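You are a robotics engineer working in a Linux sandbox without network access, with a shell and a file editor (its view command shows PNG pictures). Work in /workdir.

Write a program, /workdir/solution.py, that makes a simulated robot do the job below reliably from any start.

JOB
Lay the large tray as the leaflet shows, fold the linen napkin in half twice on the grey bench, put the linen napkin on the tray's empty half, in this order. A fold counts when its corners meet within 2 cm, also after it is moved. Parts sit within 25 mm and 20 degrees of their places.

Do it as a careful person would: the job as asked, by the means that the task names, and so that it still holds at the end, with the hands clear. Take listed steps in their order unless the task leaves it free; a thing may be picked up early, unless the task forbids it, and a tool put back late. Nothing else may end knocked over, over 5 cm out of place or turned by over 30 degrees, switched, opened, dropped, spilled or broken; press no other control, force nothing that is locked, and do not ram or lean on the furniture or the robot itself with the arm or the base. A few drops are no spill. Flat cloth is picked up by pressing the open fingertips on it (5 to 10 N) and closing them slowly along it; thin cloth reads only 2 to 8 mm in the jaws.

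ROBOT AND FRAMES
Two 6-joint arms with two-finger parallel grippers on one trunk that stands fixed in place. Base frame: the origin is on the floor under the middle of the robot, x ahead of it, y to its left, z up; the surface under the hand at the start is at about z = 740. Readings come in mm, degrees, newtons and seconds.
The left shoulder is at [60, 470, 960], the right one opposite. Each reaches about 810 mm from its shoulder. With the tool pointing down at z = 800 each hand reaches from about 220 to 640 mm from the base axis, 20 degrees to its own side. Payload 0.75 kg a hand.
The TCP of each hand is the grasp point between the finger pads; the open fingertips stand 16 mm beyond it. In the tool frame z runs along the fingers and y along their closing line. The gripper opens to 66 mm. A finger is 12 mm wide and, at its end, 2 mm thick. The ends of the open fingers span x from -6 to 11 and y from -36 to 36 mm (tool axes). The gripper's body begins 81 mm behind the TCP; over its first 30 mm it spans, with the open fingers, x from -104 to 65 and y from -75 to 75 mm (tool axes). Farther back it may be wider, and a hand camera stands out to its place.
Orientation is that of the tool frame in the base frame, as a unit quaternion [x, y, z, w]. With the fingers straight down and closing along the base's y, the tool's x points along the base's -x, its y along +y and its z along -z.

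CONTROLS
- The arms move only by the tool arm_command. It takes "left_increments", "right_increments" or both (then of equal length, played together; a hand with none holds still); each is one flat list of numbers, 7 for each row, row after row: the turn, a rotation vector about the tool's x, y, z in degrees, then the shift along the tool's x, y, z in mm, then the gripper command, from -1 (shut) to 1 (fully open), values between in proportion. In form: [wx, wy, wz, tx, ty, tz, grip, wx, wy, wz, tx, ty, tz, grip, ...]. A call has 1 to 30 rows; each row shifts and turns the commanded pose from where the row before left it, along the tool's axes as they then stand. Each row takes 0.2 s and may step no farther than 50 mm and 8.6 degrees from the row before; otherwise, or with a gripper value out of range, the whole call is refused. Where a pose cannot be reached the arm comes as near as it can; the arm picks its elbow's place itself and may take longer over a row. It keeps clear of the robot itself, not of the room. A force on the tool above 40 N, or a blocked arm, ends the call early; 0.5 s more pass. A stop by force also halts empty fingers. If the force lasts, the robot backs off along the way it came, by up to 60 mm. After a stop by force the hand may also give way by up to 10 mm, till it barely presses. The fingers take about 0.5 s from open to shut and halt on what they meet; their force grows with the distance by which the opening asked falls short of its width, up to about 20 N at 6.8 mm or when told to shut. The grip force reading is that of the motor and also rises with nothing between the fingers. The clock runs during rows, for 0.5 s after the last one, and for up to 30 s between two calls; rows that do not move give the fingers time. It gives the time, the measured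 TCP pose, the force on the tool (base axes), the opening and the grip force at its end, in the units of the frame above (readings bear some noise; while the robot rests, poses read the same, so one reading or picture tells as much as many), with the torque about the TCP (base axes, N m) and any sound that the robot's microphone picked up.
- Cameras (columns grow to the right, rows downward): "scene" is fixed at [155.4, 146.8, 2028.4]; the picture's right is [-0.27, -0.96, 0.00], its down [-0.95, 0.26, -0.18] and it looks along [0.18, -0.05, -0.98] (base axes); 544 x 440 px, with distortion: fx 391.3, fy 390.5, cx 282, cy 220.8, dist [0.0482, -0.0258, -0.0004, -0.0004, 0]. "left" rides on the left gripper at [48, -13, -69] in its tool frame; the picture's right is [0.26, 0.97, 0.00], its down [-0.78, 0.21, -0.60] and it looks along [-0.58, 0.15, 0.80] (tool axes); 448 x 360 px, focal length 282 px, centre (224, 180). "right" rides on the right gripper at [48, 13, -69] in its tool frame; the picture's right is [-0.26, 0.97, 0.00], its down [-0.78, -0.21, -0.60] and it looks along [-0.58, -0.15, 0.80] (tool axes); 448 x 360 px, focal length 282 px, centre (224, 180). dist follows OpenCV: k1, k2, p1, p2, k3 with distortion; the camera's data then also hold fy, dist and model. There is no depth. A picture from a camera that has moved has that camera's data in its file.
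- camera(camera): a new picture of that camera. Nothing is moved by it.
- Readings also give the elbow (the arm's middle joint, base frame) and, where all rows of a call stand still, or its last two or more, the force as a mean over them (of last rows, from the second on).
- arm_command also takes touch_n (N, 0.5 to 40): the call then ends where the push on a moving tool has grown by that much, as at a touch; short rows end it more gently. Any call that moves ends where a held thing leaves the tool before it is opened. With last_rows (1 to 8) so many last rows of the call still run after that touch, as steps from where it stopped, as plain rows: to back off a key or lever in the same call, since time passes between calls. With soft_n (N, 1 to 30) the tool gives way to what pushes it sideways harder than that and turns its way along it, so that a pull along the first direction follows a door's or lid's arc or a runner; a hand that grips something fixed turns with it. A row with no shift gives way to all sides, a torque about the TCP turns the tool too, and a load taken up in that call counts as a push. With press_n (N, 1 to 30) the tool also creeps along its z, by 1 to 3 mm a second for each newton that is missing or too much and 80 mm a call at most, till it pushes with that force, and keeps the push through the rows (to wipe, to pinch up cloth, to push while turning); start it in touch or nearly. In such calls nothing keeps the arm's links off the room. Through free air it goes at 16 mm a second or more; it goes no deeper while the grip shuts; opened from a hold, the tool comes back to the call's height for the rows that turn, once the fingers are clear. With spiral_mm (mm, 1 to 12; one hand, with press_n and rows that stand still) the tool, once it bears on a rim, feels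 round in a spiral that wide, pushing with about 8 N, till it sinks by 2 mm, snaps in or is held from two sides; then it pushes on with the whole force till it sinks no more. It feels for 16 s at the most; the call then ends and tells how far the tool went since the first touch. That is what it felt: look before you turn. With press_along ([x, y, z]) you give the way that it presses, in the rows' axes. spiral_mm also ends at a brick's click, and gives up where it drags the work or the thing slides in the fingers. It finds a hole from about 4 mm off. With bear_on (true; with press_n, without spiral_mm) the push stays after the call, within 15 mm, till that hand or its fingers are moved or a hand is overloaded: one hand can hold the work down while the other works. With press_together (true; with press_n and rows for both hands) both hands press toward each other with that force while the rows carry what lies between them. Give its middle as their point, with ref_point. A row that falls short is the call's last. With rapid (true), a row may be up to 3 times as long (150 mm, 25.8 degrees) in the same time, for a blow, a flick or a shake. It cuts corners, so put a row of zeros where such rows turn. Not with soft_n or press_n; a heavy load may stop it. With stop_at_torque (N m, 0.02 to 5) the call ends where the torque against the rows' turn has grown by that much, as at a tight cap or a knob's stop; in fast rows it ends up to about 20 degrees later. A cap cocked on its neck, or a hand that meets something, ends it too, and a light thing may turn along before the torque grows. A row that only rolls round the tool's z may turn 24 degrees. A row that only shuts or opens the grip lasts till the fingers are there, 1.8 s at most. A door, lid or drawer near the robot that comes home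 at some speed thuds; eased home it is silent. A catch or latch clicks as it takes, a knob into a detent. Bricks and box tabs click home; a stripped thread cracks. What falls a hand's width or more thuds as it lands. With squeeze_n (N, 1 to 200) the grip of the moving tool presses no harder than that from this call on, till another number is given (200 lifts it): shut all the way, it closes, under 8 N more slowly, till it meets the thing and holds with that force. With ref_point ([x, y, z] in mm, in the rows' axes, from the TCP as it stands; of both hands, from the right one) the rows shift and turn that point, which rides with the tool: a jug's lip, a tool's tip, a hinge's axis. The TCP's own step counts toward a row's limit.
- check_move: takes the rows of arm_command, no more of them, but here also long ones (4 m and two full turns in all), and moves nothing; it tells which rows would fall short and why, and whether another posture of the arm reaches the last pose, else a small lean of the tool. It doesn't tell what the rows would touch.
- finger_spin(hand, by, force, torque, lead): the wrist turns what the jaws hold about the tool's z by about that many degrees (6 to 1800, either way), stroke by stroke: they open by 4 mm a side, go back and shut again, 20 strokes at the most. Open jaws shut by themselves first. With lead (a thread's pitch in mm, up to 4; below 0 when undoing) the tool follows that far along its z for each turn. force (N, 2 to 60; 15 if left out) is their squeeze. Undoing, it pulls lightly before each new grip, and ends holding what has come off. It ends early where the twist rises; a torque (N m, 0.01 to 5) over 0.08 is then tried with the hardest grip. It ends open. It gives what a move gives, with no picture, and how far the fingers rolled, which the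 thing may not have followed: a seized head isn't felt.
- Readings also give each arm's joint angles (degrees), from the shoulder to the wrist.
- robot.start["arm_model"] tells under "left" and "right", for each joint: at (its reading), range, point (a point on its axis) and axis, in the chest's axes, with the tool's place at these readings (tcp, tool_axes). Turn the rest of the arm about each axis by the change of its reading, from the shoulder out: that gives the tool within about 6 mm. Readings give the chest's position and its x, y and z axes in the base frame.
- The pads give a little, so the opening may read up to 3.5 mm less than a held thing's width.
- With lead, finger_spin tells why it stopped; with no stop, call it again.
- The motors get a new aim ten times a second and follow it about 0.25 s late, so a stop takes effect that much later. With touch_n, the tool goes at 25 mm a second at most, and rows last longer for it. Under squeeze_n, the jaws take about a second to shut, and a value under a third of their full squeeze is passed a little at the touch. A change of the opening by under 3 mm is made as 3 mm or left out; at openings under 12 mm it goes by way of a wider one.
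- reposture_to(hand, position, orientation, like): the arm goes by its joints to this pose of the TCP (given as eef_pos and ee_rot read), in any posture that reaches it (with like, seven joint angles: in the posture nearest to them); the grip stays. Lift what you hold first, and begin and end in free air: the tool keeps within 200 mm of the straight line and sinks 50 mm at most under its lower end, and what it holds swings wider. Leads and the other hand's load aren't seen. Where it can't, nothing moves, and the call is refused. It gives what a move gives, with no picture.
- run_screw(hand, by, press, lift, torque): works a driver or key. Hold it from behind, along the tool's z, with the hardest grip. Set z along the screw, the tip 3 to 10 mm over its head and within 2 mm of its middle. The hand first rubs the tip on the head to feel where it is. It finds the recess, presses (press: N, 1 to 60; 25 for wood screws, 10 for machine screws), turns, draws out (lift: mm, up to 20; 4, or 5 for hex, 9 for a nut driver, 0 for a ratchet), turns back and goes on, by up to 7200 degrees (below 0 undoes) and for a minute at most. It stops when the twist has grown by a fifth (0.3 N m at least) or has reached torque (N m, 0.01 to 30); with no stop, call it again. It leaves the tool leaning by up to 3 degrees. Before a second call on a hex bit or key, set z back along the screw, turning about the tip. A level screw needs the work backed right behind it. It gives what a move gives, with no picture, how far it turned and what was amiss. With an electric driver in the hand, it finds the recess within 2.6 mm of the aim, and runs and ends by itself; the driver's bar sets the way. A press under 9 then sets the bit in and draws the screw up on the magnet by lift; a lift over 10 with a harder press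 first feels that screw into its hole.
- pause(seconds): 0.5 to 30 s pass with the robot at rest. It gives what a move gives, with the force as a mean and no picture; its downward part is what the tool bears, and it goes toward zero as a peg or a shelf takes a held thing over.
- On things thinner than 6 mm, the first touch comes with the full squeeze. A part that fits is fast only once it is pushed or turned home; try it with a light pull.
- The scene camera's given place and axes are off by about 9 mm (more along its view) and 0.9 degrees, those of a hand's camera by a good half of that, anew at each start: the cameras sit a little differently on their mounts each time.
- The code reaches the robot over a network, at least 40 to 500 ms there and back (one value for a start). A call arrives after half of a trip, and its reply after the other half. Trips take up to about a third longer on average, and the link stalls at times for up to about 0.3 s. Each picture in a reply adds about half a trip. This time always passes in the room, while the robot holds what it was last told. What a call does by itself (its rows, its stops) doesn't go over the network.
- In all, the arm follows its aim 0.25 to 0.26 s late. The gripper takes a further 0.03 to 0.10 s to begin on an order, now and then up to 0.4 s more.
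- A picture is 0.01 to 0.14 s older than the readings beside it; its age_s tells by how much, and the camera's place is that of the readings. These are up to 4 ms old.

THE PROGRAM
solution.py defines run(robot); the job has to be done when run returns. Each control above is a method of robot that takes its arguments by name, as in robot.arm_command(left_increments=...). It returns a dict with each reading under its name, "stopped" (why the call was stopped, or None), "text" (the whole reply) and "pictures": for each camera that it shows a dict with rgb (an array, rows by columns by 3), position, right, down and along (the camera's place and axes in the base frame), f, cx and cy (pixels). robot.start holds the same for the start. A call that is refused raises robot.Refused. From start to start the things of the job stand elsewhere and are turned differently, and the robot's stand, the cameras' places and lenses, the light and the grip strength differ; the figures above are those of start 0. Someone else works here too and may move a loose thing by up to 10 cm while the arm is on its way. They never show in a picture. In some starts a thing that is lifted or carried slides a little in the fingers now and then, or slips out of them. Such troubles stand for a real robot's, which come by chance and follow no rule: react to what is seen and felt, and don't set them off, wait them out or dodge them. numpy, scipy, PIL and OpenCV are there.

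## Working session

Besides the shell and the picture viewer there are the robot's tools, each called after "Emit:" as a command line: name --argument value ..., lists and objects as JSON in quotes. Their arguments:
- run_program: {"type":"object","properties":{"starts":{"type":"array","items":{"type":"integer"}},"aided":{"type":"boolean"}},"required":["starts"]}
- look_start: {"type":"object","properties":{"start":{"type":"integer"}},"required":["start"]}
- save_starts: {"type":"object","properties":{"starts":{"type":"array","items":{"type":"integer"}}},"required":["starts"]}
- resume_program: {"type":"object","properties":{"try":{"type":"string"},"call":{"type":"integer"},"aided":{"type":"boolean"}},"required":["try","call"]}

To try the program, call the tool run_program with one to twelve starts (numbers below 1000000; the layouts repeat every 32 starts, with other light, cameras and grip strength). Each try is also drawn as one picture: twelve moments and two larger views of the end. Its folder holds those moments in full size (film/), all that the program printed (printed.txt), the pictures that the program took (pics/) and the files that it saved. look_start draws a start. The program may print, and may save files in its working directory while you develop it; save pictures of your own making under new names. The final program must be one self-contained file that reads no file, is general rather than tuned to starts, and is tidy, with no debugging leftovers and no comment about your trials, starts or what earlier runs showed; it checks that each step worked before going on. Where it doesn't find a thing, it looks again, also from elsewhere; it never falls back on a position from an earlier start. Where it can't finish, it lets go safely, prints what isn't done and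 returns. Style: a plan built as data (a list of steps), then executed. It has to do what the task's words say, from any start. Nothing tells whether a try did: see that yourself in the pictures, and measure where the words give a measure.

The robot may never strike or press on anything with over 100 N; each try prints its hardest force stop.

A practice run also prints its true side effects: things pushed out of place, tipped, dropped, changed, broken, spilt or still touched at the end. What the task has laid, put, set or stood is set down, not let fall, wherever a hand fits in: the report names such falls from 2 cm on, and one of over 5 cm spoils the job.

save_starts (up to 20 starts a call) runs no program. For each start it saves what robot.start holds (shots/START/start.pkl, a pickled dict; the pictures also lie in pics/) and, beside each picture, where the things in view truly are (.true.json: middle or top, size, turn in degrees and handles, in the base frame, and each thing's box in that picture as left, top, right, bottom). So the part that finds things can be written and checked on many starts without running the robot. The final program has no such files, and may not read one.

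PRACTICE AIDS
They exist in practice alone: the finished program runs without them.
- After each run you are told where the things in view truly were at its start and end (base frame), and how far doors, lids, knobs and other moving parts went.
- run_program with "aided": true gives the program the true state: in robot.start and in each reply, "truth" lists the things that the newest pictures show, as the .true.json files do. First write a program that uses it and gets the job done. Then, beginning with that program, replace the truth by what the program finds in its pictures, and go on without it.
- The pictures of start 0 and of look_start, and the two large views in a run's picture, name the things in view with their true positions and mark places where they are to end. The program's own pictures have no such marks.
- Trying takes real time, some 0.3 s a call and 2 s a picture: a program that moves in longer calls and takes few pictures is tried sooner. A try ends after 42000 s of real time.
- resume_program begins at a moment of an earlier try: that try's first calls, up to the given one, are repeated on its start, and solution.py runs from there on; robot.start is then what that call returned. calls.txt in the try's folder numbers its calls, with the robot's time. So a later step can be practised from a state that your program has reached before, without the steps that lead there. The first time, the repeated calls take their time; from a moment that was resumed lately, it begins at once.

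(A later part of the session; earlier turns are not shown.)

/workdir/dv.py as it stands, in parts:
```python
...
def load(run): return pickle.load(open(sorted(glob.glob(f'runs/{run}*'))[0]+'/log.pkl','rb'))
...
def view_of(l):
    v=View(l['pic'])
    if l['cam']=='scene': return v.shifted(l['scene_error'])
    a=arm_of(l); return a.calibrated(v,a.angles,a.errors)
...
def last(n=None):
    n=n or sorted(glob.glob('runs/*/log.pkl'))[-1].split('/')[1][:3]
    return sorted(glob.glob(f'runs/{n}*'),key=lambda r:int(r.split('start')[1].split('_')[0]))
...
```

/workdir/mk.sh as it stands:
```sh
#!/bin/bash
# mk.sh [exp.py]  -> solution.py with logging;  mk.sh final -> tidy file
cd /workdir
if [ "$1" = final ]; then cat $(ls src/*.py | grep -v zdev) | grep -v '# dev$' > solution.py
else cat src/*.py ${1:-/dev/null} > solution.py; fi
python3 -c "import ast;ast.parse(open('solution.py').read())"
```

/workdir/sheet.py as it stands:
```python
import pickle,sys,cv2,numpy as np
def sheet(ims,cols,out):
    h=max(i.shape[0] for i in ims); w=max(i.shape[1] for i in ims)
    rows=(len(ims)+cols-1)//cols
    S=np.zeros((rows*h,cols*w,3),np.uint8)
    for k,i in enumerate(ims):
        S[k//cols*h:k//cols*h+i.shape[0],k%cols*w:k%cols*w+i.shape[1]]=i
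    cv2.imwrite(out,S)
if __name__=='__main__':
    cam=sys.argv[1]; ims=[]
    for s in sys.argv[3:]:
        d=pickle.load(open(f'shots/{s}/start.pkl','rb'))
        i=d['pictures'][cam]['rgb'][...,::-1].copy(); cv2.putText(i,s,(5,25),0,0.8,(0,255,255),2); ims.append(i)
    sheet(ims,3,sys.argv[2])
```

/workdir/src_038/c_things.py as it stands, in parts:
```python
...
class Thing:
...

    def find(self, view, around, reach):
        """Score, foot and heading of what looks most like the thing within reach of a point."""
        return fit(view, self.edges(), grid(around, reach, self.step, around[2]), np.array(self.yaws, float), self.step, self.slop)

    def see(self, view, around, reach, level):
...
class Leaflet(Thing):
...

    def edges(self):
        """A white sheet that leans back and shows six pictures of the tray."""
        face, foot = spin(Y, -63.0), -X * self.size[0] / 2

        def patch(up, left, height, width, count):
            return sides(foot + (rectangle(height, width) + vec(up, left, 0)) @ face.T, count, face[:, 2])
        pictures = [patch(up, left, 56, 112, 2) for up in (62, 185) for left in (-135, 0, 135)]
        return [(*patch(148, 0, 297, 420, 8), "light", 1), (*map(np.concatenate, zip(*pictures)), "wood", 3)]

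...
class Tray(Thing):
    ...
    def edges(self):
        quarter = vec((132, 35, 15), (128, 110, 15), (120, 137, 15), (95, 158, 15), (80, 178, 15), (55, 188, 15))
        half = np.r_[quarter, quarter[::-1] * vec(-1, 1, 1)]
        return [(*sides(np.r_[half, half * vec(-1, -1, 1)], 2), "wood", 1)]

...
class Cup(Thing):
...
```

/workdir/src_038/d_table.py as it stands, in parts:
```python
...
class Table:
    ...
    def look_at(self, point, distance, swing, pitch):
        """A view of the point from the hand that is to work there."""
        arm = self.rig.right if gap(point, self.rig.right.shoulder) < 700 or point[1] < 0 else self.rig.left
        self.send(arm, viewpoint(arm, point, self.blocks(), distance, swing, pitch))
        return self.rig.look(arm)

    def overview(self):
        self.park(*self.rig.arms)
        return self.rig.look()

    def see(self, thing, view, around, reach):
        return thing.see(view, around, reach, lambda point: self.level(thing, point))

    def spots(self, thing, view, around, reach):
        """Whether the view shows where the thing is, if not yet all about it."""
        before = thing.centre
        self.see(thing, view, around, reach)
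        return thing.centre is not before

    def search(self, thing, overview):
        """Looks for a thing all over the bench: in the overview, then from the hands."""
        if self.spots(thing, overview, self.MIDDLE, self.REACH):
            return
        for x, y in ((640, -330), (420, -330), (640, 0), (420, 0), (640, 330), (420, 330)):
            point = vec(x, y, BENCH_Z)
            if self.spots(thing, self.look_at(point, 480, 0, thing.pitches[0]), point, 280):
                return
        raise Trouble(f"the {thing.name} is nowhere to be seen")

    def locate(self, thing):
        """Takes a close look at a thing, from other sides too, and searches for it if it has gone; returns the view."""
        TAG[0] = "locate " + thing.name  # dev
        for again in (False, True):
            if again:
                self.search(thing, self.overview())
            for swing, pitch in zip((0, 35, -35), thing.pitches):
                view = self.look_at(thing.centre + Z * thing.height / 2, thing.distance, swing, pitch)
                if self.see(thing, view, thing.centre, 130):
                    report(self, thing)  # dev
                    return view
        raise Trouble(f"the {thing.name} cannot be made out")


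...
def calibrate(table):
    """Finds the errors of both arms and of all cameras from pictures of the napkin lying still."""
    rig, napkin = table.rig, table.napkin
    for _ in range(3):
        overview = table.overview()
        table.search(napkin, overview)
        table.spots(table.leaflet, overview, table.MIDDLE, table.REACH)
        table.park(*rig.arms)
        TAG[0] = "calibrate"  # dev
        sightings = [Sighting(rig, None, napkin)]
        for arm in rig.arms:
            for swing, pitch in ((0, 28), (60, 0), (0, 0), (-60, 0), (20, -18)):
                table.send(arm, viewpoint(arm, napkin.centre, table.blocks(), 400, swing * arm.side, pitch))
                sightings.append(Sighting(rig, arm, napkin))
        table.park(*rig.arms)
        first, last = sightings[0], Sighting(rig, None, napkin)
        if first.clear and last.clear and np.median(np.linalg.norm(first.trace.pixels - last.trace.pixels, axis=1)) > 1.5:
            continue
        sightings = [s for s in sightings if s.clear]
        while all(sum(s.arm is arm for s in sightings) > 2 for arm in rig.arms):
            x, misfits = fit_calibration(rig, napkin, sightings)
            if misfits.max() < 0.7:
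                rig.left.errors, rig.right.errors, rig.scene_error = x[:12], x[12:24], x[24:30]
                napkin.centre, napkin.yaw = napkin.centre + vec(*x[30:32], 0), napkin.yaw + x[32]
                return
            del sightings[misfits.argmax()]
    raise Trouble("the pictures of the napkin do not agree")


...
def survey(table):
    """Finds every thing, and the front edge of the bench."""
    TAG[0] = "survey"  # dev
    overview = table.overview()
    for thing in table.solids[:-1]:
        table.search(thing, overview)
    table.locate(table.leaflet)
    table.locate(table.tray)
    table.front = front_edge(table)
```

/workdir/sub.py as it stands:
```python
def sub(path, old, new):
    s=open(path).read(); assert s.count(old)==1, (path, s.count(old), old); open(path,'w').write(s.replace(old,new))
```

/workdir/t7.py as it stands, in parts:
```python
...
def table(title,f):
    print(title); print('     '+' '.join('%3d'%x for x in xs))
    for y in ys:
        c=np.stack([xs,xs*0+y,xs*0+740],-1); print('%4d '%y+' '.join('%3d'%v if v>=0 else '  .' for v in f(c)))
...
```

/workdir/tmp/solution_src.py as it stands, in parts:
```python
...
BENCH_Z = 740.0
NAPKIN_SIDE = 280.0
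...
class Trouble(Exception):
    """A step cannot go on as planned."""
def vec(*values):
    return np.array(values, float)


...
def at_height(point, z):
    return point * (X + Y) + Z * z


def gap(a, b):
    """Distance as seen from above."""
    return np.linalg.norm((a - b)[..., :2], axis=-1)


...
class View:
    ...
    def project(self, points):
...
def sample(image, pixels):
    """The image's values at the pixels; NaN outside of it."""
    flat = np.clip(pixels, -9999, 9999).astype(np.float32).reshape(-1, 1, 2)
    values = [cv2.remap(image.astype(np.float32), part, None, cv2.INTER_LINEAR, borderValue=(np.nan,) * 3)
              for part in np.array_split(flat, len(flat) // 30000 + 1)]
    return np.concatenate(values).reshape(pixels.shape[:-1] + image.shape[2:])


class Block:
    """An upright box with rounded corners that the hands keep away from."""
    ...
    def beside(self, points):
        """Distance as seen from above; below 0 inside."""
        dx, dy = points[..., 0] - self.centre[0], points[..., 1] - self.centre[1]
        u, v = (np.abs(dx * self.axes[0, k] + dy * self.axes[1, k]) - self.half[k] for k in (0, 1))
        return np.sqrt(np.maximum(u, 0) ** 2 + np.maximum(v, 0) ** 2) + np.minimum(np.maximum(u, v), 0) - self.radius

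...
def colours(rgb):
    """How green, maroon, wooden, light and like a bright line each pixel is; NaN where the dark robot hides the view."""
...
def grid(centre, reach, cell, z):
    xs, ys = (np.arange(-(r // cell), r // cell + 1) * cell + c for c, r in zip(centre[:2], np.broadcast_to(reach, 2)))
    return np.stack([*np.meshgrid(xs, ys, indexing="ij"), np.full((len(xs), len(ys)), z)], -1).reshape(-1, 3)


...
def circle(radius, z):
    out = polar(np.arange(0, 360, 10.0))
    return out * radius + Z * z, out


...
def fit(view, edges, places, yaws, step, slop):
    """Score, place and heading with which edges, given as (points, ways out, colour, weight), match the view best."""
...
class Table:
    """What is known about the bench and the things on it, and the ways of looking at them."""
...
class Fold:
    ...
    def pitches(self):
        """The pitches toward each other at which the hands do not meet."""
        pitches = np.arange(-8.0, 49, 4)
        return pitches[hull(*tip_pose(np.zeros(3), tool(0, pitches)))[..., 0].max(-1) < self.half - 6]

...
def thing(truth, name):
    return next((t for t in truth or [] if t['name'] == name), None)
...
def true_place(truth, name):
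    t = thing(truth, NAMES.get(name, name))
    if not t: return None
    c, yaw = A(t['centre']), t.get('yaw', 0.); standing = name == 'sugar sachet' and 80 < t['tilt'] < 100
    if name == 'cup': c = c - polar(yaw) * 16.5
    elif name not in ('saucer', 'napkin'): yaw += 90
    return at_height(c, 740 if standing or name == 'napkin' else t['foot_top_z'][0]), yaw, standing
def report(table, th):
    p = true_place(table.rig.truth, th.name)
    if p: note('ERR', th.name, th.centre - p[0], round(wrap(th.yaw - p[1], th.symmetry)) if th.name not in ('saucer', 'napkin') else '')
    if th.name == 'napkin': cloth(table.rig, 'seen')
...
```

View /workdir/tmp/a.png

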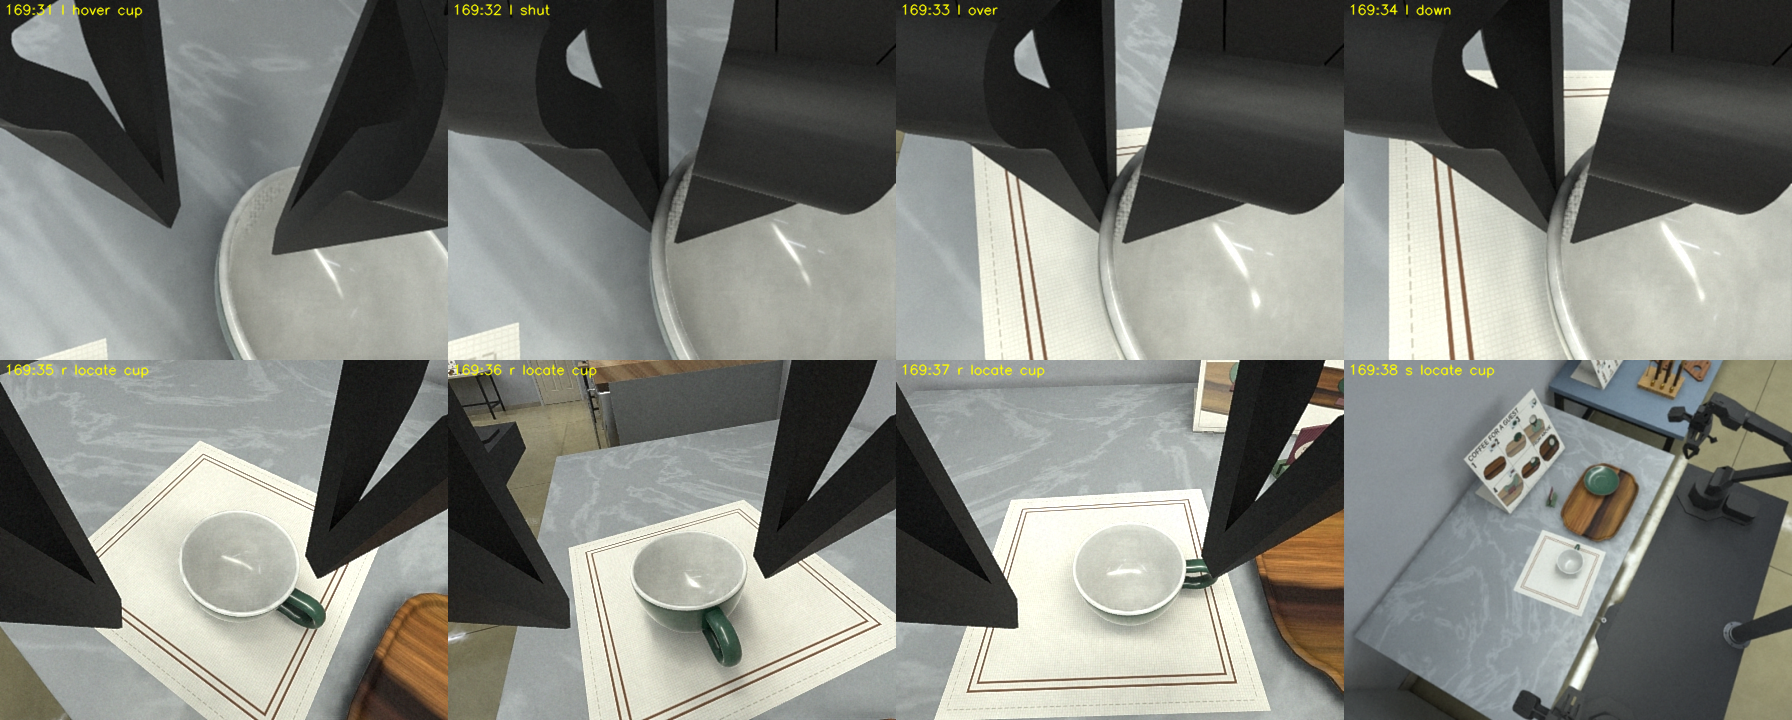

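```bash
cd /workdir && cat dv.py; cat t45.py; cat t47.py; ls -la tmp/cups.pkl
```

```text
import glob,sys,time
src=''.join(open(f).read() for f in sorted(glob.glob('src/*.py')))
src=src.replace('__CAL__','{}').replace('__STATE__','None')
exec(compile(src,'solution_src','exec'))
open('tmp/solution_src.py','w').write(src)
from sheet import sheet
def load(run): return pickle.load(open(sorted(glob.glob(f'runs/{run}*'))[0]+'/log.pkl','rb'))
def arm_of(l,name=None):
    a=Arm.__new__(Arm); a.__dict__.update(l['arms'][name or l['cam']]); return a
def view_of(l):
    v=View(l['pic'])
    if l['cam']=='scene': return v.shifted(l['scene_error'])
    a=arm_of(l); return a.calibrated(v,a.angles,a.errors)
def canvas(v,sc=1):
    return cv2.resize(v.rgb[...,::-1].astype(np.uint8),None,fx=sc,fy=sc,interpolation=cv2.INTER_CUBIC)
def dots(im,px,col=(0,0,255),sc=1,r=1):
    for p in np.reshape(px,(-1,2)):
        if np.all(np.abs(p)<3000): cv2.circle(im,tuple(np.int32(((p+.5)*sc-.5)*16)),int(r*16),col,-1,cv2.LINE_AA,4)
def last(n=None):
    n=n or sorted(glob.glob('runs/*/log.pkl'))[-1].split('/')[1][:3]
    return sorted(glob.glob(f'runs/{n}*'),key=lambda r:int(r.split('start')[1].split('_')[0]))
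def logs(n=None): return [(r.split('start')[1],pickle.load(open(r+'/log.pkl','rb'))) for r in last(n) if glob.glob(r+'/log.pkl')]
def tile(l,sc,label=''):
    im=l['pic']['rgb'][...,::-1].copy()
    im=cv2.rotate(im,cv2.ROTATE_180) if l['cam']!='scene' else cv2.resize(im,(448,360),interpolation=cv2.INTER_AREA)
    im=cv2.resize(im,None,fx=sc,fy=sc,interpolation=cv2.INTER_AREA if sc<1 else cv2.INTER_CUBIC)
    cv2.putText(im,f"{label} {l['cam'][0]} {l['tag']}",(4,14),0,0.45,(0,255,255),1,cv2.LINE_AA); return im
# handle scores on all logged cup pictures
from dv import *
import os
if not os.path.exists('tmp/cups.pkl'):
    out=[]
    for run in '029 030 031 036 037'.split():
      for r in last(run):
        try: L=pickle.load(open(r+'/log.pkl','rb'))
        except Exception: continue
        for i,l in enumerate(L):
            t=thing(l['truth'],'green cup')
            if l['tag']=='locate cup' and l['cam']!='scene' and t and t['tilt']<12: out.append((run+'/'+r.split('start')[1]+':'+str(i),l))
    pickle.dump(out,open('tmp/cups.pkl','wb'))
res=[]
for name,l in pickle.load(open('tmp/cups.pkl','rb')):
    v=view_of(l); p=true_place(l['truth'],'cup'); c=Cup(); z=p[0][2]; z=740 if z<744 else 748 if z<750.5 else 755
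    sc,cen,_=c.find(v,at_height(p[0],z),20)
    if sc<c.least: continue
    g,li=v.colours['green'],v.colours['light']
    for k in (0,5,9):
        m=(closed(np.nan_to_num(g),k) if k else g)>0.5
        v.colours['glaze%d'%k]=np.where(m,li,0*li)
    yaws, bow = np.arange(0, 360.0, 2), np.radians(np.arange(-90, 91, 15))
    ring = np.c_[68 + 13 * np.cos(bow), 0 * bow, 37 + 14 * np.sin(bow)]
    points = [cen + ring @ np.swapaxes(spin(Z, yaws + aside), 1, 2) for aside in (0, -16, 16)]
    row=[]
    for col in ('green','glaze0','glaze5','glaze9'):
        s = sum(contrast(v, col, points[0], b).mean(1) for b in points[1:]) / 2
        s = ndimage.gaussian_filter1d(s, 1.5, mode="wrap"); e=abs(wrap(yaws-p[1]))
        row.append((s[e<=12].max(), s[e>20].max(), wrap(yaws[s.argmax()]-p[1])))
    res.append((name,z,A(row)))
pickle.dump(res,open('tmp/handles.pkl','wb'))
np.set_printoptions(precision=2)
for z in (740,748,755):
    R=A([r for n,zz,r in res if zz==z]); print(z,len(R))
    for k in range(R.shape[1]): print('  ',k,'true',np.percentile(R[:,k,0],[0,5,10,25,50]),'false',np.percentile(R[:,k,1],[50,90,95,100]),'wrong best',(R[:,k,1]>R[:,k,0]).sum(),'err sd',np.std(R[R[:,k,1]<R[:,k,0],k,2]).round(1))
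for n,z,r in res:
    if r[0,0]<0.35 or r[2,0]<0.4: print(n,z,r[:,:2].tolist().__repr__()[:0],r[:,:2].round(2).tolist())
# would the cup be recognised from the shut pose (closer than 'near')?
from dv import *
for run in sys.argv[1:]:
  for r in last(run):
    L=pickle.load(open(r+'/log.pkl','rb')); out=[]
    for i,l in enumerate(L):
        if l['tag']=='hover cup':
          for k in (i,i+1):
            p=true_place(L[k]['truth'],'cup')
            if not p or L[k]['cam']=='scene': continue
            c=Cup(); sc,cen,_=c.find(view_of(L[k]),p[0],115); out.append(f"{L[k]['tag'][0]}{sc:.2f}/{gap(cen,p[0]):.0f}")
    print(r.split('start')[1],*out)
-rw-r--r-- 1 agent agent 111814536 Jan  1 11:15 tmp/cups.pkl
```

```bash
cd /workdir && cat > t51.py <<'EOF'
# cup patterns on all logged cup pictures
from dv import *
import os
if not os.path.exists('tmp/cups2.pkl'):
    out=[]; neg=[]
    for run in '029 030 031 036 037 038'.split():
      for r in last(run):
        try: L=pickle.load(open(r+'/log.pkl','rb'))
        except Exception: continue
        for i,l in enumerate(L):
            t=thing(l['truth'],'green cup')
            if t and t['tilt']<12 and (l['tag'] in('locate cup','hover cup') or (l['cam']=='scene' and l['tag']=='survey')):
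                n=thing(l['truth'],'linen napkin'); p=true_place(l['truth'],'cup')
                on=bool(n) and Block(A(n['centre']),n.get('yaw',0),(280,280),0).beside(p[0])<20
                out.append((run+'/'+r.split('start')[1]+':'+str(i),on,l))
    pickle.dump(out,open('tmp/cups2.pkl','wb'))
D=pickle.load(open('tmp/cups2.pkl','rb'))
import collections
print(collections.Counter((l['tag'],l['cam']=='scene',on) for n,on,l in D))
EOF
python3 t51.py
```

```text
Counter({('locate cup', False, np.False_): 214, ('hover cup', False, np.False_): 135, ('survey', True, np.False_): 71, ('locate cup', False, np.True_): 68, ('hover cup', False, np.True_): 20, ('locate cup', True, np.True_): 5, ('locate cup', True, np.False_): 1})
```

```bash
cd /workdir && cat > t52.py <<'EOF'
from dv import *
D=pickle.load(open('tmp/cups2.pkl','rb'))
F={'line':(*circle(50, 62.5), "line"),'out':(*circle(52, 61), "light"),'green':(*circle(52, 61), "green"),'in48':(*circle(47.5, 62), "light"),'in46':(*circle(46, 61), "light"),'cloth':(*circle(52, 61), "cloth")}
P={'old':dict(line=4,out=1,green=-1),
   'a':dict(line=3,in48=-2,out=1,green=-1),
   'b':dict(line=2,in48=-2,green=-1),
   'c':dict(in48=-3,green=-1),
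   'd':dict(line=2,in48=-3,out=1,green=-1),
   'e':dict(line=3,in48=-2,green=-1)}
res=[]
for n,on,l in D:
    if l['tag']=='hover cup' and n[:3]<'038': continue
    if not on and hash(n)%2: continue
    v=view_of(l); p=true_place(l['truth'],'cup'); z=p[0][2]; z=740 if z<744 else 748 if z<750.5 else 755; c=at_height(p[0],z); row={}
    for k,w in P.items():
        e=[(*F[f],x) for f,x in w.items()]
        g=grid(c+vec(2,3,0),130,6,z); s,cen,_=fit(v,e,g,vec(0),6,2.5)
        if cen is None: row[k]=(0,99,0); continue
        f=fit(v,e,g[gap(g,c)>60],vec(0),6,2.5)[0]
        row[k]=(s,gap(cen,c),f)
    res.append((n,on,l['tag'],l['cam']=='scene',row))
pickle.dump(res,open('tmp/t52.pkl','wb'))
np.set_printoptions(precision=2)
for grp in sorted({r[1:4] for r in res}):
    R=[r for r in res if r[1:4]==grp]; print(grp,len(R))
    for k in P:
        a=A([r[4][k] for r in R]); ok=a[:,1]<11
        print('  ',k,'lost',(~ok).sum(),'true',np.percentile(a[ok,0],[0,5,25,50]) if ok.any() else '','false',np.percentile(a[:,2],[50,90,100]),'err',np.median(a[ok,1]).round(1))
EOF
time python3 t52.py
```

```text
(np.False_, 'hover cup', False) 13
   old lost 1 true [0.19 0.21 0.25 0.33] false [0.1  0.13 0.15] err 3.1
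   a lost 4 true [0.19 0.2  0.23 0.37] false [0.08 0.1  0.11] err 3.0
   b lost 10 true [0.17 0.2  0.28 0.39] false [0.1  0.13 0.15] err 2.8
   c lost 13 true  false [0.13 0.16 0.17] err nan
   d lost 6 true [0.17 0.17 0.2  0.31] false [0.07 0.1  0.13] err 2.6
   e lost 8 true [0.18 0.21 0.34 0.41] false [0.1  0.13 0.14] err 2.8
(np.False_, 'locate cup', False) 95
   old lost 0 true [0.48 0.72 0.81 0.83] false [0.14 0.23 0.27] err 3.1
   a lost 0 true [0.45 0.66 0.78 0.8 ] false [0.12 0.16 0.24] err 3.2
   b lost 82 true [0.52 0.53 0.66 0.71] false [0.14 0.18 0.29] err 4.1
   c lost 95 true  false [0.17 0.26 0.34] err nan
   d lost 36 true [0.4  0.57 0.74 0.78] false [0.12 0.16 0.26] err 3.3
   e lost 42 true [0.55 0.65 0.75 0.77] false [0.14 0.18 0.2 ] err 3.2
(np.False_, 'locate cup', True) 1
   old lost 0 true [0.84 0.84 0.84 0.84] false [0.16 0.16 0.16] err 4.8
   a lost 0 true [0.49 0.49 0.49 0.49] false [0.14 0.14 0.14] err 4.4
   b lost 1 true  false [0.18 0.18 0.18] err nan
   c lost 1 true  false [0.36 0.36 0.36] err nan
   d lost 1 true  false [0.17 0.17 0.17] err nan
   e lost 1 true  false [0.17 0.17 0.17] err nan
(np.False_, 'survey', True) 37
   old lost 0 true [0.41 0.44 0.57 0.61] false [0.18 0.21 0.23] err 3.8
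   a lost 9 true [0.18 0.21 0.29 0.34] false [0.16 0.19 0.2 ] err 3.9
   b lost 37 true  false [0.21 0.24 0.32] err nan
   c lost 37 true  false [0.24 0.33 0.46] err nan
   d lost 37 true  false [0.16 0.19 0.24] err nan
   e lost 37 true  false [0.21 0.24 0.29] err nan
(np.True_, 'hover cup', False) 6
   old lost 4 true [0.25 0.26 0.26 0.27] false [0.11 0.13 0.15] err 4.3
   a lost 4 true [0.23 0.24 0.25 0.27] false [0.11 0.12 0.12] err 4.4
   b lost 4 true [0.17 0.18 0.21 0.25] false [0.12 0.14 0.15] err 4.7
   c lost 4 true [0.09 0.1  0.14 0.19] false [0.13 0.18 0.19] err 6.6
   d lost 4 true [0.22 0.22 0.23 0.25] false [0.11 0.12 0.12] err 4.6
   e lost 4 true [0.23 0.24 0.26 0.29] false [0.13 0.15 0.15] err 4.4
(np.True_, 'locate cup', False) 68
   old lost 34 true [0.43 0.46 0.57 0.64] false [0.16 0.21 0.25] err 2.9
   a lost 16 true [0.42 0.52 0.59 0.63] false [0.12 0.17 0.2 ] err 3.0
   b lost 16 true [0.38 0.52 0.61 0.66] false [0.13 0.18 0.24] err 3.1
   c lost 25 true [0.32 0.55 0.59 0.63] false [0.13 0.22 0.33] err 3.1
   d lost 16 true [0.39 0.53 0.59 0.64] false [0.11 0.15 0.19] err 3.0
   e lost 16 true [0.41 0.54 0.64 0.68] false [0.14 0.19 0.24] err 3.1
(np.True_, 'locate cup', True) 5
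   old lost 0 true [0.34 0.35 0.4  0.41] false [0.21 0.24 0.24] err 3.9
   a lost 1 true [0.37 0.38 0.41 0.42] false [0.19 0.24 0.27] err 3.8
   b lost 1 true [0.4  0.4  0.41 0.42] false [0.22 0.32 0.38] err 3.8
   c lost 3 true [0.3  0.3  0.32 0.35] false [0.2  0.39 0.42] err 4.2
   d lost 1 true [0.34 0.34 0.35 0.38] false [0.17 0.25 0.3 ] err 3.8
   e lost 1 true [0.43 0.43 0.45 0.46] false [0.23 0.32 0.38] err 3.8
numpy/_core/fromnumeric.py:3860: RuntimeWarning: Mean of empty slice.
  return _methods._mean(a, axis=axis, dtype=dtype,
numpy/_core/_methods.py:144: RuntimeWarning: invalid value encountered in scalar divide
  ret = ret.dtype.type(ret / rcount)

real	2m51.178s
user	2m43.464s
sys	0m2.033s
```

```bash
cd /workdir && cat > t53.py <<'EOF'
from dv import *
res=pickle.load(open('tmp/t52.pkl','rb'))
for n,on,tag,sc,row in res:
    if on and (row['e'][1]>11 or row['old'][1]>11 or row['e'][0]<.45): print(n,tag,sc,*[f"{k} {row[k][0]:.2f}/{row[k][1]:.0f}" for k in ('old','a','e')])
EOF
python3 t53.py
```

```text
029/5:38 locate cup False old 0.13/106 a 0.12/93 e 0.09/78
029/5:39 locate cup False old 0.12/111 a 0.18/161 e 0.20/169
029/5:42 locate cup False old 0.06/139 a 0.05/164 e 0.08/77
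029/5:43 locate cup False old 0.16/140 a 0.09/141 e 0.11/141
029/9:32 locate cup False old 0.23/51 a 0.62/5 e 0.67/4
029/9:33 locate cup False old 0.17/118 a 0.59/5 e 0.66/5
029/9:34 locate cup False old 0.24/46 a 0.63/4 e 0.66/4
029/9:36 locate cup False old 0.11/159 a 0.06/95 e 0.07/95
029/9:37 locate cup False old 0.12/102 a 0.09/103 e 0.10/106
029/9:38 locate cup False old 0.43/4 a 0.42/5 e 0.41/5
029/9:40 locate cup False old 0.10/142 a 0.03/134 e 0.03/129
029/9:41 locate cup False old 0.22/147 a 0.12/107 e 0.10/105
029/11:36 locate cup False old 0.13/109 a 0.05/163 e 0.06/162
029/11:37 locate cup False old 0.17/147 a 0.13/150 e 0.16/148
029/11:40 locate cup False old 0.12/118 a 0.09/176 e 0.11/176
029/11:41 locate cup False old 0.18/153 a 0.11/162 e 0.13/162
030/15:42 locate cup False old 0.19/65 a 0.60/3 e 0.64/3
030/15:44 locate cup False old 0.22/40 a 0.60/3 e 0.62/3
031/41:34 locate cup False old 0.16/58 a 0.62/4 e 0.69/3
031/41:35 locate cup False old 0.25/111 a 0.59/4 e 0.66/4
031/41:37 locate cup True old 0.40/4 a 0.37/4 e 0.43/4
031/41:38 locate cup False old 0.13/58 a 0.62/4 e 0.67/4
036/111:42 locate cup False old 0.17/118 a 0.53/2 e 0.57/2
036/111:43 locate cup False old 0.23/41 a 0.56/2 e 0.57/2
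037/143:34 locate cup False old 0.14/76 a 0.64/2 e 0.70/2
038/161:37 hover cup False old 0.12/126 a 0.12/130 e 0.15/130
038/161:39 hover cup False old 0.10/97 a 0.11/132 e 0.12/132
038/162:34 locate cup False old 0.21/50 a 0.68/2 e 0.77/2
038/162:36 hover cup False old 0.29/2 a 0.30/2 e 0.34/2
038/167:40 hover cup False old 0.25/7 a 0.23/7 e 0.23/7
038/169:35 locate cup False old 0.17/63 a 0.60/4 e 0.66/4
038/169:36 locate cup False old 0.18/121 a 0.56/4 e 0.63/4
038/169:37 locate cup False old 0.22/45 a 0.51/4 e 0.52/4
038/169:38 locate cup True old 0.34/4 a 0.27/134 e 0.38/134
038/169:39 locate cup False old 0.14/138 a 0.06/97 e 0.07/97
038/169:40 locate cup False old 0.13/99 a 0.09/99 e 0.08/96
038/169:42 locate cup False old 0.17/87 a 0.55/4 e 0.58/4
038/169:43 locate cup False old 0.16/148 a 0.09/147 e 0.14/156
038/169:44 locate cup False old 0.17/145 a 0.12/150 e 0.14/150
038/175:34 locate cup False old 0.20/57 a 0.67/2 e 0.74/2
038/175:35 hover cup False old 0.11/120 a 0.11/113 e 0.15/134
038/175:36 locate cup False old 0.12/77 a 0.68/2 e 0.73/2
038/175:37 hover cup False old 0.09/121 a 0.10/108 e 0.09/92
```

```bash
cd /workdir && cat > /tmp/e1.py <<'EOF'
from sub import sub
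sub('src/c_things.py','''    def find(self, view, around, reach):
        """Score, foot and heading of what looks most like the thing within reach of a point."""
        return fit(view, self.edges(), grid(around, reach, self.step, around[2]), np.array(self.yaws, float), self.step, self.slop)
''','''    def looks(self):
        return [self.edges()]

    def find(self, view, around, reach):
        """Score, foot and heading of what looks most like the thing within reach of a point."""
        places, yaws = grid(around, reach, self.step, around[2]), np.array(self.yaws, float)
        return max((fit(view, edges, places, yaws, self.step, self.slop) for edges in self.looks()), key=lambda found: found[0])
''')
sub('src/c_things.py','''    def edges(self):
        return [(*circle(50, 62.5), "line", 4), (*circle(52, 61), "light", 1), (*circle(52, 61), "green", -1)]
''','''    def looks(self):
        """The white rim stands out from a dark ground; over white cloth it does so only from the shaded inside."""
        rim = [(*circle(50, 62.5), "line", 4), (*circle(52, 61), "light", 1), (*circle(52, 61), "green", -1)]
        return rim, [*rim, (*circle(47.5, 62), "light", -3)]
''')
EOF
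PYTHONPATH=. python3 /tmp/e1.py && cat > t54.py <<'EOF'
from dv import *
import collections
D=pickle.load(open('tmp/cups2.pkl','rb')); G=collections.defaultdict(list); rng=np.random.default_rng(0)
for n,on,l in D:
    if l['tag']=='hover cup' and n[:3]<'038': continue
    if not on and l['cam']!='scene' and rng.random()<.6: continue
    v=view_of(l); p=true_place(l['truth'],'cup'); z=p[0][2]; z=740 if z<744 else 748 if z<750.5 else 755; c=at_height(p[0],z)
    px=v.project(circle(50,62)[0]+c); vis=np.isfinite(sample(v.colours['light'],px)).mean()
    if l['cam']=='scene': s,cen,_=Cup().find(v,Table.MIDDLE+vec(*rng.uniform(-3,3,2),0),Table.REACH)
    else: s,cen,_=Cup().find(v,c+vec(*rng.uniform(-3,3,2),0),130)
    e=99 if cen is None else gap(cen,c); G[l['tag'],l['cam']=='scene',bool(on)].append((s,e,vis))
    if (e>11 and (vis>.5 or s>.3)) or (e<11 and s<.38 and l['tag']!='hover cup'): print(n,l['tag'],l['cam'],on,round(s,2),round(e),round(vis,2))
np.set_printoptions(precision=2)
for k,a in G.items():
    a=A(a); ok=a[:,1]<11; print(k,len(a),'lost',(~ok).sum(),np.percentile(a[ok,0],[0,5,25,50]))
EOF
time python3 t54.py
```

```text
029/9:35 locate cup scene True 0.3 546 1.0
031/41:37 locate cup scene True 0.4 401 1.0
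031/70:13 survey scene False 0.38 4 1.0
038/163:13 survey scene False 0.58 19 1.0
038/169:38 locate cup scene True 0.38 400 1.0
('survey', True, False) 71 lost 1 [0.38 0.44 0.53 0.59]
('locate cup', False, False) 103 lost 0 [0.48 0.75 0.82 0.84]
('locate cup', False, True) 68 lost 16 [0.44 0.55 0.63 0.67]
('locate cup', True, True) 5 lost 3 [0.51 0.52 0.53 0.55]
('locate cup', True, False) 1 lost 0 [0.87 0.87 0.87 0.87]
('hover cup', False, False) 11 lost 1 [0.17 0.19 0.22 0.28]
('hover cup', False, True) 6 lost 3 [0.19 0.2  0.22 0.25]
real	3m33.241s
user	3m2.833s
sys	0m24.944s
```

```bash
cd /workdir && cat > /tmp/e2.py <<'EOF'
from sub import sub
sub('src/d_table.py','''    def search(self, thing, overview):
        """Looks for a thing all over the bench: in the overview, then from the hands."""
        if self.spots(thing, overview, self.MIDDLE, self.REACH):
            return
        for x, y in ((640, -330), (420, -330), (640, 0), (420, 0), (640, 330), (420, 330)):
            point = vec(x, y, BENCH_Z)
            if self.spots(thing, self.look_at(point, 480, 0, thing.pitches[0]), point, 280):
                return
        raise Trouble(f"the {thing.name} is nowhere to be seen")
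''','''    def leads(self, thing, overview=None):
        """Looks for a thing all over the bench, in an overview and then from the hands; yields wherever it seems to be."""
        if self.spots(thing, overview or self.overview(), self.MIDDLE, self.REACH):
            yield thing.centre
        for x, y in ((420, 0), (420, -330), (640, -330), (640, 0), (640, 330), (420, 330)):
            point = vec(x, y, BENCH_Z)
            if self.spots(thing, self.look_at(point, 480, 0, thing.pitches[0]), point, 280):
                yield thing.centre
        raise Trouble(f"the {thing.name} cannot be made out anywhere")
''')
sub('src/d_table.py','''        for again in (False, True):
            if again:
                self.search(thing, self.overview())
            for swing, pitch in zip((0, 35, -35), thing.pitches):
                view = self.look_at(thing.centre + Z * thing.height / 2, thing.distance, swing, pitch)
                if self.see(thing, view, thing.centre, 130):
                    report(self, thing)  # dev
                    return view
        raise Trouble(f"the {thing.name} cannot be made out")
''','''        leads = self.leads(thing)
        while True:
            for swing, pitch in zip((0, 35, -35), thing.pitches):
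                view = self.look_at(thing.centre + Z * thing.height / 2, thing.distance, swing, pitch)
                if self.see(thing, view, thing.centre, 130):
                    report(self, thing)  # dev
                    return view
            next(leads)
''')
sub('src/d_table.py','        table.search(napkin, overview)\n','        next(table.leads(napkin, overview))\n')
sub('src/d_table.py','        table.search(thing, overview)\n','        next(table.leads(thing, overview))\n')
EOF
PYTHONPATH=. python3 /tmp/e2.py; grep -n "search(" src/*.py *.py | head; cat ca.py; cat res2.py; cat exp.py; cat cache.py | head -20; ls src_0*
```

```text
an5.py:17:    txt=open(d+'/notes.txt').read(); m=re.search(r'variant (\d+)',txt); op=36 if '021' in d else (int(m.group(1)) if m and '019' in d else 30)
solution.py:829:    def search(self, thing, overview):
solution.py:844:                self.search(thing, self.overview())
solution.py:912:        table.search(napkin, overview)
solution.py:957:        table.search(thing, overview)
sw.py:12:        if re.search(sys.argv[2],l): out.append(pic+' '+re.sub(r'\s+',' ',l.strip()).replace('[ ','[').replace(' ]',']').replace('sugar ','').replace('. ',' ')[:150]); pic=''
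# cloth table: per start fold 1 mismatch, fold 2 offsets (top pair minus bottom pair: along = toward free end, tang = toward open edge), carry
from dv import *
import re,json
def own(l):
    t=thing(l['truth'],'linen napkin'); return None if not t else A(t['own_corners'])[:,:2]
def spread(c): return round(np.linalg.norm(c[:,None]-c,axis=2).max())
def nums(s): return [float(x) for x in re.findall(r'-?\d+\.?\d*',s)]
rows=[]
for r in last(sys.argv[1]):
    s=r.split('start')[1]
    if not glob.glob(r+'/log.pkl'): continue
    L=pickle.load(open(r+'/log.pkl','rb')); N=open(r+'/notes.txt').read().split('\n')
    var=next(l for l in N if l.startswith('VARIANT')); var=re.sub(r"[{}' ]","",var[8:]); var=','.join(x for x in re.findall(r'\w+:(?:\([^)]*\)|[^,]+)',var) if x.split(':')[0] in sys.argv[2:])
    laid=[i for i,l in enumerate(L) if l['tag']=='laid']; out=[f'{s:>3} {var}']
    pos={int(l.split()[1]):k for k,l in enumerate(N) if l.startswith('pic ')}
    for f,i in enumerate(laid[:2]):
        before=N[:pos[i]]; plan=nums([l for l in before if l.startswith('plan fold')][-1])
        mid,ang,end,eang=A(plan[:2]),plan[3],A(plan[4:6]),plan[7]
        p=max(k for k in range(i) if L[k]['tag']=='pinch'); cp=next(own(L[k]) for k in (p,p-1) if own(L[k]) is not None)
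        j=next((k for k in range(i+1,len(L)) if L[k]['tag'].startswith('locate nap') and own(L[k]) is not None),None)
        if j is None: break
        c=own(L[j]); t=thing(L[j]['truth'],'linen napkin')
        n0,n1=polar(ang-90)[:2],polar(eang-90)[:2]; way=np.sign((end-c.mean(0))@n1); ahead=n1*way; left=polar(eang)[:2]
        top=((cp-mid)@n0*way<0)
        pin=[l for l in before if l.startswith('REL pinch')][-2:]; w=[nums(l.split(' w ')[1])[0] for l in pin]; lv=[nums(l)[1] for l in pin]
        asym=abs((cp[top].mean(0)-mid)@n0)-abs((cp[~top].mean(0)-mid)@n0)
        B=np.c_[-ahead,left]
        if f==0:
            lr=(cp-mid)@polar(ang)[:2]>0
            d=[(c[top&m].mean(0)-c[~top&m].mean(0))@B for m in (lr,~lr)]
            out.append(f"F1 lean {plan[10]:.0f},{plan[13]:.0f} w{way:.0f} L{d[0].round().astype(int).tolist()} R{d[1].round().astype(int).tolist()} h{t['top_z']-740:.0f} o{t['lies_open']}")
            upper=top
        else:
            ref=c[~top&~upper].mean(0)   # outer corner of the bottom pair
            pts=[(c[m].mean(0)-ref)@B for m in (~top&upper,top&upper,top&~upper)]
            out.append(f"F2 {ang:.0f}>{eang:.0f} w{w} lv{lv} asym {asym:.0f} "+' '.join(str(q.round().astype(int).tolist()) for q in pts).replace(', ',',')+f" h{t['top_z']-740:.0f} = {spread(c)}")
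    dr=[i for i,l in enumerate(L) if l['tag']=='drawn']
    if dr:
        cs=[own(L[k]) for k in (dr[0]-1,dr[0],len(L)-1)]; out.append('C '+'>'.join(str(spread(c)) if c is not None else '?' for c in cs))
    print(' | '.join(out))
import sys,re
from dv import last
for r in last(sys.argv[1]):
    N=open(r+'/notes.txt').read().split('\n'); out=[]
    for l in N:
        if l.startswith('RESULT fold the napkin in half again'): out.append('F2 '+l.split()[-1])
        elif l.startswith('RESULT fold'): out.append('F1 '+l[l.find('['):].replace('.0','').replace(' ',''))
        elif l.startswith('RESULT tips'): w=l.split(); out.append(f"t{w[2].split('.')[0]}/{w[4]}")
        elif l.startswith('RESULT carry'): out.append('carry'+re.sub(r'\s+',' ',l[12:]))
        elif l.startswith('TROUBLE'): out.append(l)
        elif l.startswith('STOP'): out.append('STOP')
        elif l.startswith('REL pinch') and l.split(' w ')[1].startswith('0.'): out.append('miss')
    print(r.split('start')[1],*out)
def vary(k): VARIANT.update(crab=(0, 15)[k % 2], taut=(0, 2)[k // 2 % 2])
_make_plan = make_plan
def make_plan(table):
    plan = _make_plan(table)
    plan[6][2].taut = VARIANT['taut']
    return plan
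def CRAB(fold, down):
    if fold.widest > 100: return down
    left = np.cross(Z, fold.ahead)
    return [(p - left * np.tan(np.radians(VARIANT['crab'])) * min((fold.end - p) @ fold.ahead, 70), *rest) for p, *rest in down]
import glob,json,re,os
C=json.load(open('cal.json')) if os.path.exists('cal.json') else {}
for f in sorted(glob.glob('runs/*/notes.txt')):
    for l in open(f):
        m=re.match(r'CAL (\[.*?\]) (\[.*\])',l)
        if m and json.loads(m[2])[6]: C[m[1]]=dict(x=json.loads(m[2]),start=int(f.split('start')[1].split('/')[0].split('_')[0]))
json.dump(C,open('cal.json','w'))

import pickle,numpy as np
S={}
for f in glob.glob('shots/*/start.pkl'):
    S[str(np.round(pickle.load(open(f,'rb'))['pictures']['scene']['position'][:2]).astype(int).tolist())]=int(f.split('/')[1])
for k,v in S.items(): C.setdefault(k,dict(start=v))
json.dump(C,open('cal.json','w'))
src_027:
a_base.py
b_see.py
c_cal.py
d_cloth.py
y_dev.py

src_028:
a_base.py
b_see.py
c_cal.py
d_cloth.py
e_dishes.py
f_table.py
y_dev.py

src_029:
a_base.py
b_see.py
c_things.py
d_table.py
e_dishes.py
f_cloth.py
f_zdev.py
g_plan.py

src_030:
a_base.py
b_see.py
c_things.py
d_table.py
e_dishes.py
f_cloth.py
f_zdev.py
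g_plan.py

src_031:
a_base.py
b_see.py
c_things.py
d_table.py
e_dishes.py
f_cloth.py
f_zdev.py
g_plan.py

src_034:
a_base.py
b_see.py
c_things.py
d_table.py
e_dishes.py
f_cloth.py
f_zdev.py
g_plan.py

src_035:
a_base.py
b_see.py
c_things.py
d_table.py
e_dishes.py
f_cloth.py
f_zdev.py
g_plan.py

src_036:
a_base.py
b_see.py
c_things.py
d_table.py
e_dishes.py
f_cloth.py
f_zdev.py
g_plan.py

src_037:
a_base.py
b_see.py
c_things.py
d_table.py
e_dishes.py
f_cloth.py
f_zdev.py
g_plan.py

src_038:
a_base.py
b_see.py
c_things.py
d_table.py
e_dishes.py
f_cloth.py
f_zdev.py
g_plan.py
```

```bash
cd /workdir && for r in 033 034; do for d in runs/${r}_*; do echo $d $(grep -h VARIANT $d/notes.txt) ; done; done; python3 ca.py 033 2>&1 | tail -30
```

```text
runs/033_start0 VARIANT {'biases': (2.2, 1.3), 'depth': 11.5, 'force': 7, 'limit': 14, 'k': 2}
runs/033_start1 VARIANT {'biases': (2.2, 1.3), 'depth': 11.5, 'force': 7, 'limit': 14, 'k': 1}
runs/033_start11 VARIANT {'biases': (2.2, 1.3), 'depth': 11.5, 'force': 7, 'limit': 14, 'k': 3}
runs/033_start15 VARIANT {'biases': (2.2, 1.3), 'depth': 11.5, 'force': 7, 'limit': 14, 'k': 2}
runs/033_start2 VARIANT {'biases': (2.2, 1.3), 'depth': 11.5, 'force': 7, 'limit': 14, 'k': 1}
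runs/033_start3 VARIANT {'biases': (2.2, 1.3), 'depth': 11.5, 'force': 7, 'limit': 14, 'k': 1}
runs/033_start34 VARIANT {'biases': (2.2, 1.3), 'depth': 11.5, 'force': 7, 'limit': 14, 'k': 2}
runs/033_start4 VARIANT {'biases': (2.2, 1.3), 'depth': 11.5, 'force': 7, 'limit': 14, 'k': 2}
runs/033_start43 VARIANT {'biases': (2.2, 1.3), 'depth': 11.5, 'force': 7, 'limit': 14, 'k': 3}
runs/033_start5 VARIANT {'biases': (2.2, 1.3), 'depth': 11.5, 'force': 7, 'limit': 14, 'k': 1}
runs/033_start7 VARIANT {'biases': (2.2, 1.3), 'depth': 11.5, 'force': 7, 'limit': 14, 'k': 0}
runs/033_start9 VARIANT {'biases': (2.2, 1.3), 'depth': 11.5, 'force': 7, 'limit': 14, 'k': 2}
runs/034_start0 VARIANT {'biases': (2.2, 1.3), 'depth': 11, 'force': 7, 'limit': 12, 'fake': 0}
runs/034_start1 VARIANT {'biases': (2.2, 1.3), 'depth': 11, 'force': 7, 'limit': 12, 'fake': 2}
runs/034_start11 VARIANT {'biases': (2.2, 1.3), 'depth': 11, 'force': 7, 'limit': 12, 'fake': 1}
runs/034_start15 VARIANT {'biases': (2.2, 1.3), 'depth': 11, 'force': 7, 'limit': 12, 'fake': 1}
runs/034_start2 VARIANT {'biases': (2.2, 1.3), 'depth': 11, 'force': 7, 'limit': 12, 'fake': 1}
runs/034_start3 VARIANT {'biases': (2.2, 1.3), 'depth': 11, 'force': 7, 'limit': 12, 'fake': 2}
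runs/034_start34 VARIANT {'biases': (2.2, 1.3), 'depth': 11, 'force': 7, 'limit': 12, 'fake': 2}
runs/034_start4 VARIANT {'biases': (2.2, 1.3), 'depth': 11, 'force': 7, 'limit': 12, 'fake': 2}
runs/034_start43 VARIANT {'biases': (2.2, 1.3), 'depth': 11, 'force': 7, 'limit': 12, 'fake': 1}
runs/034_start5 VARIANT {'biases': (2.2, 1.3), 'depth': 11, 'force': 7, 'limit': 12, 'fake': 1}
runs/034_start7 VARIANT {'biases': (2.2, 1.3), 'depth': 11, 'force': 7, 'limit': 12, 'fake': 0}
runs/034_start9 VARIANT {'biases': (2.2, 1.3), 'depth': 11, 'force': 7, 'limit': 12, 'fake': 2}
  0 
  1 
  2 
  3 
  4 
  5 
  7 
  9 
 11 
 15 
 34 
 43 
```

```bash
cd /workdir && cat > exp.py <<'EOF'
def vary(k): VARIANT.update(opening=(56, 60)[k % 2])
_make_plan = make_plan
def make_plan(table):
    plan = _make_plan(table)
    f = plan[5][2]; f.opening = VARIANT['opening']; f.ridge = f.opening / 2; f.drop = NAPKIN_SIDE / 2 - f.ridge - 5
    return plan[:2] + plan[5:8]
EOF
./mk.sh exp.py && cat dry.py | head -60
```

```text
"""Kinematic dry run of solution.py with perception replaced by the start's truth and the program's own beliefs."""
import sys,os,time
from fake import *
for n in sys.argv[1:]:
    G={'__name__':'sol'}; exec(compile(open('solution.py').read(),'solution.py','exec'),G)
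    f=Fake(int(n),G); T=f.start['truth']; A=np.array
    def see(self,th,view,around,reach):
        if th.centre is None:
            p=G['true_place'](T,th.name); b=G['thing'](T,'grey bench')['top']
            if th.name=='tray': p=A([b[0]-170,b[1]-265,740.]),0.
            if th.name=='leaflet' and not p: p=A([780,b[1]-250,740.]),0.
            if th.name=='napkin': c=A(G['thing'](T,'linen napkin')['own_corners']); p=p[0],G['wrap'](G['heading'](c[0]-c[1]),90)
            th.centre,th.yaw=p[0],G['wrap'](p[1],th.symmetry)
            if th.name=='sugar sachet': th.holder.centre,th.holder.yaw=th.centre,th.yaw
        th.centre=G['at_height'](th.centre,self.level(th,th.centre))
        if th.name=='napkin': th.size=th.sizes[th.folds][0]; th.corners=th.outline(th.centre,th.yaw); th.waist=(th.corners[::2]+th.corners[1::2])/2
        return True
    G['Table'].see=see; G['Thing'].still_there=lambda *a:True; G['front_edge']=lambda t:t.tray.centre[0]-194; G['Napkin'].as_seen=lambda s,v,p:p
    G['Napkin'].tips=lambda s,v:s.corners[1]+np.array([[-1],[1]])*G['polar'](s.yaw+45*(int(n)%4))*(10 if setattr(s,'n',getattr(s,'n',0)+1) or s.n%2 else 3)
    G['calibrate']=lambda t:see(t,t.napkin,0,0,0)
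    G['report']=lambda *a:0; G['FRICTION']=G['FRICTION']*0
    os.chdir('tmp'); t0=time.time(); G['run'](f); os.chdir('..')
    print(n,'t',round(f.t),'calls',f.calls,f'cpu {time.time()-t0:.0f}')
    for x in G['NOTES']:
        if x.startswith(('Trace','plan','TROUBLE','option taken','lean','STOP')): print('    ',x.split('tool')[0][:900 if x[0]=='T' else 150])
```

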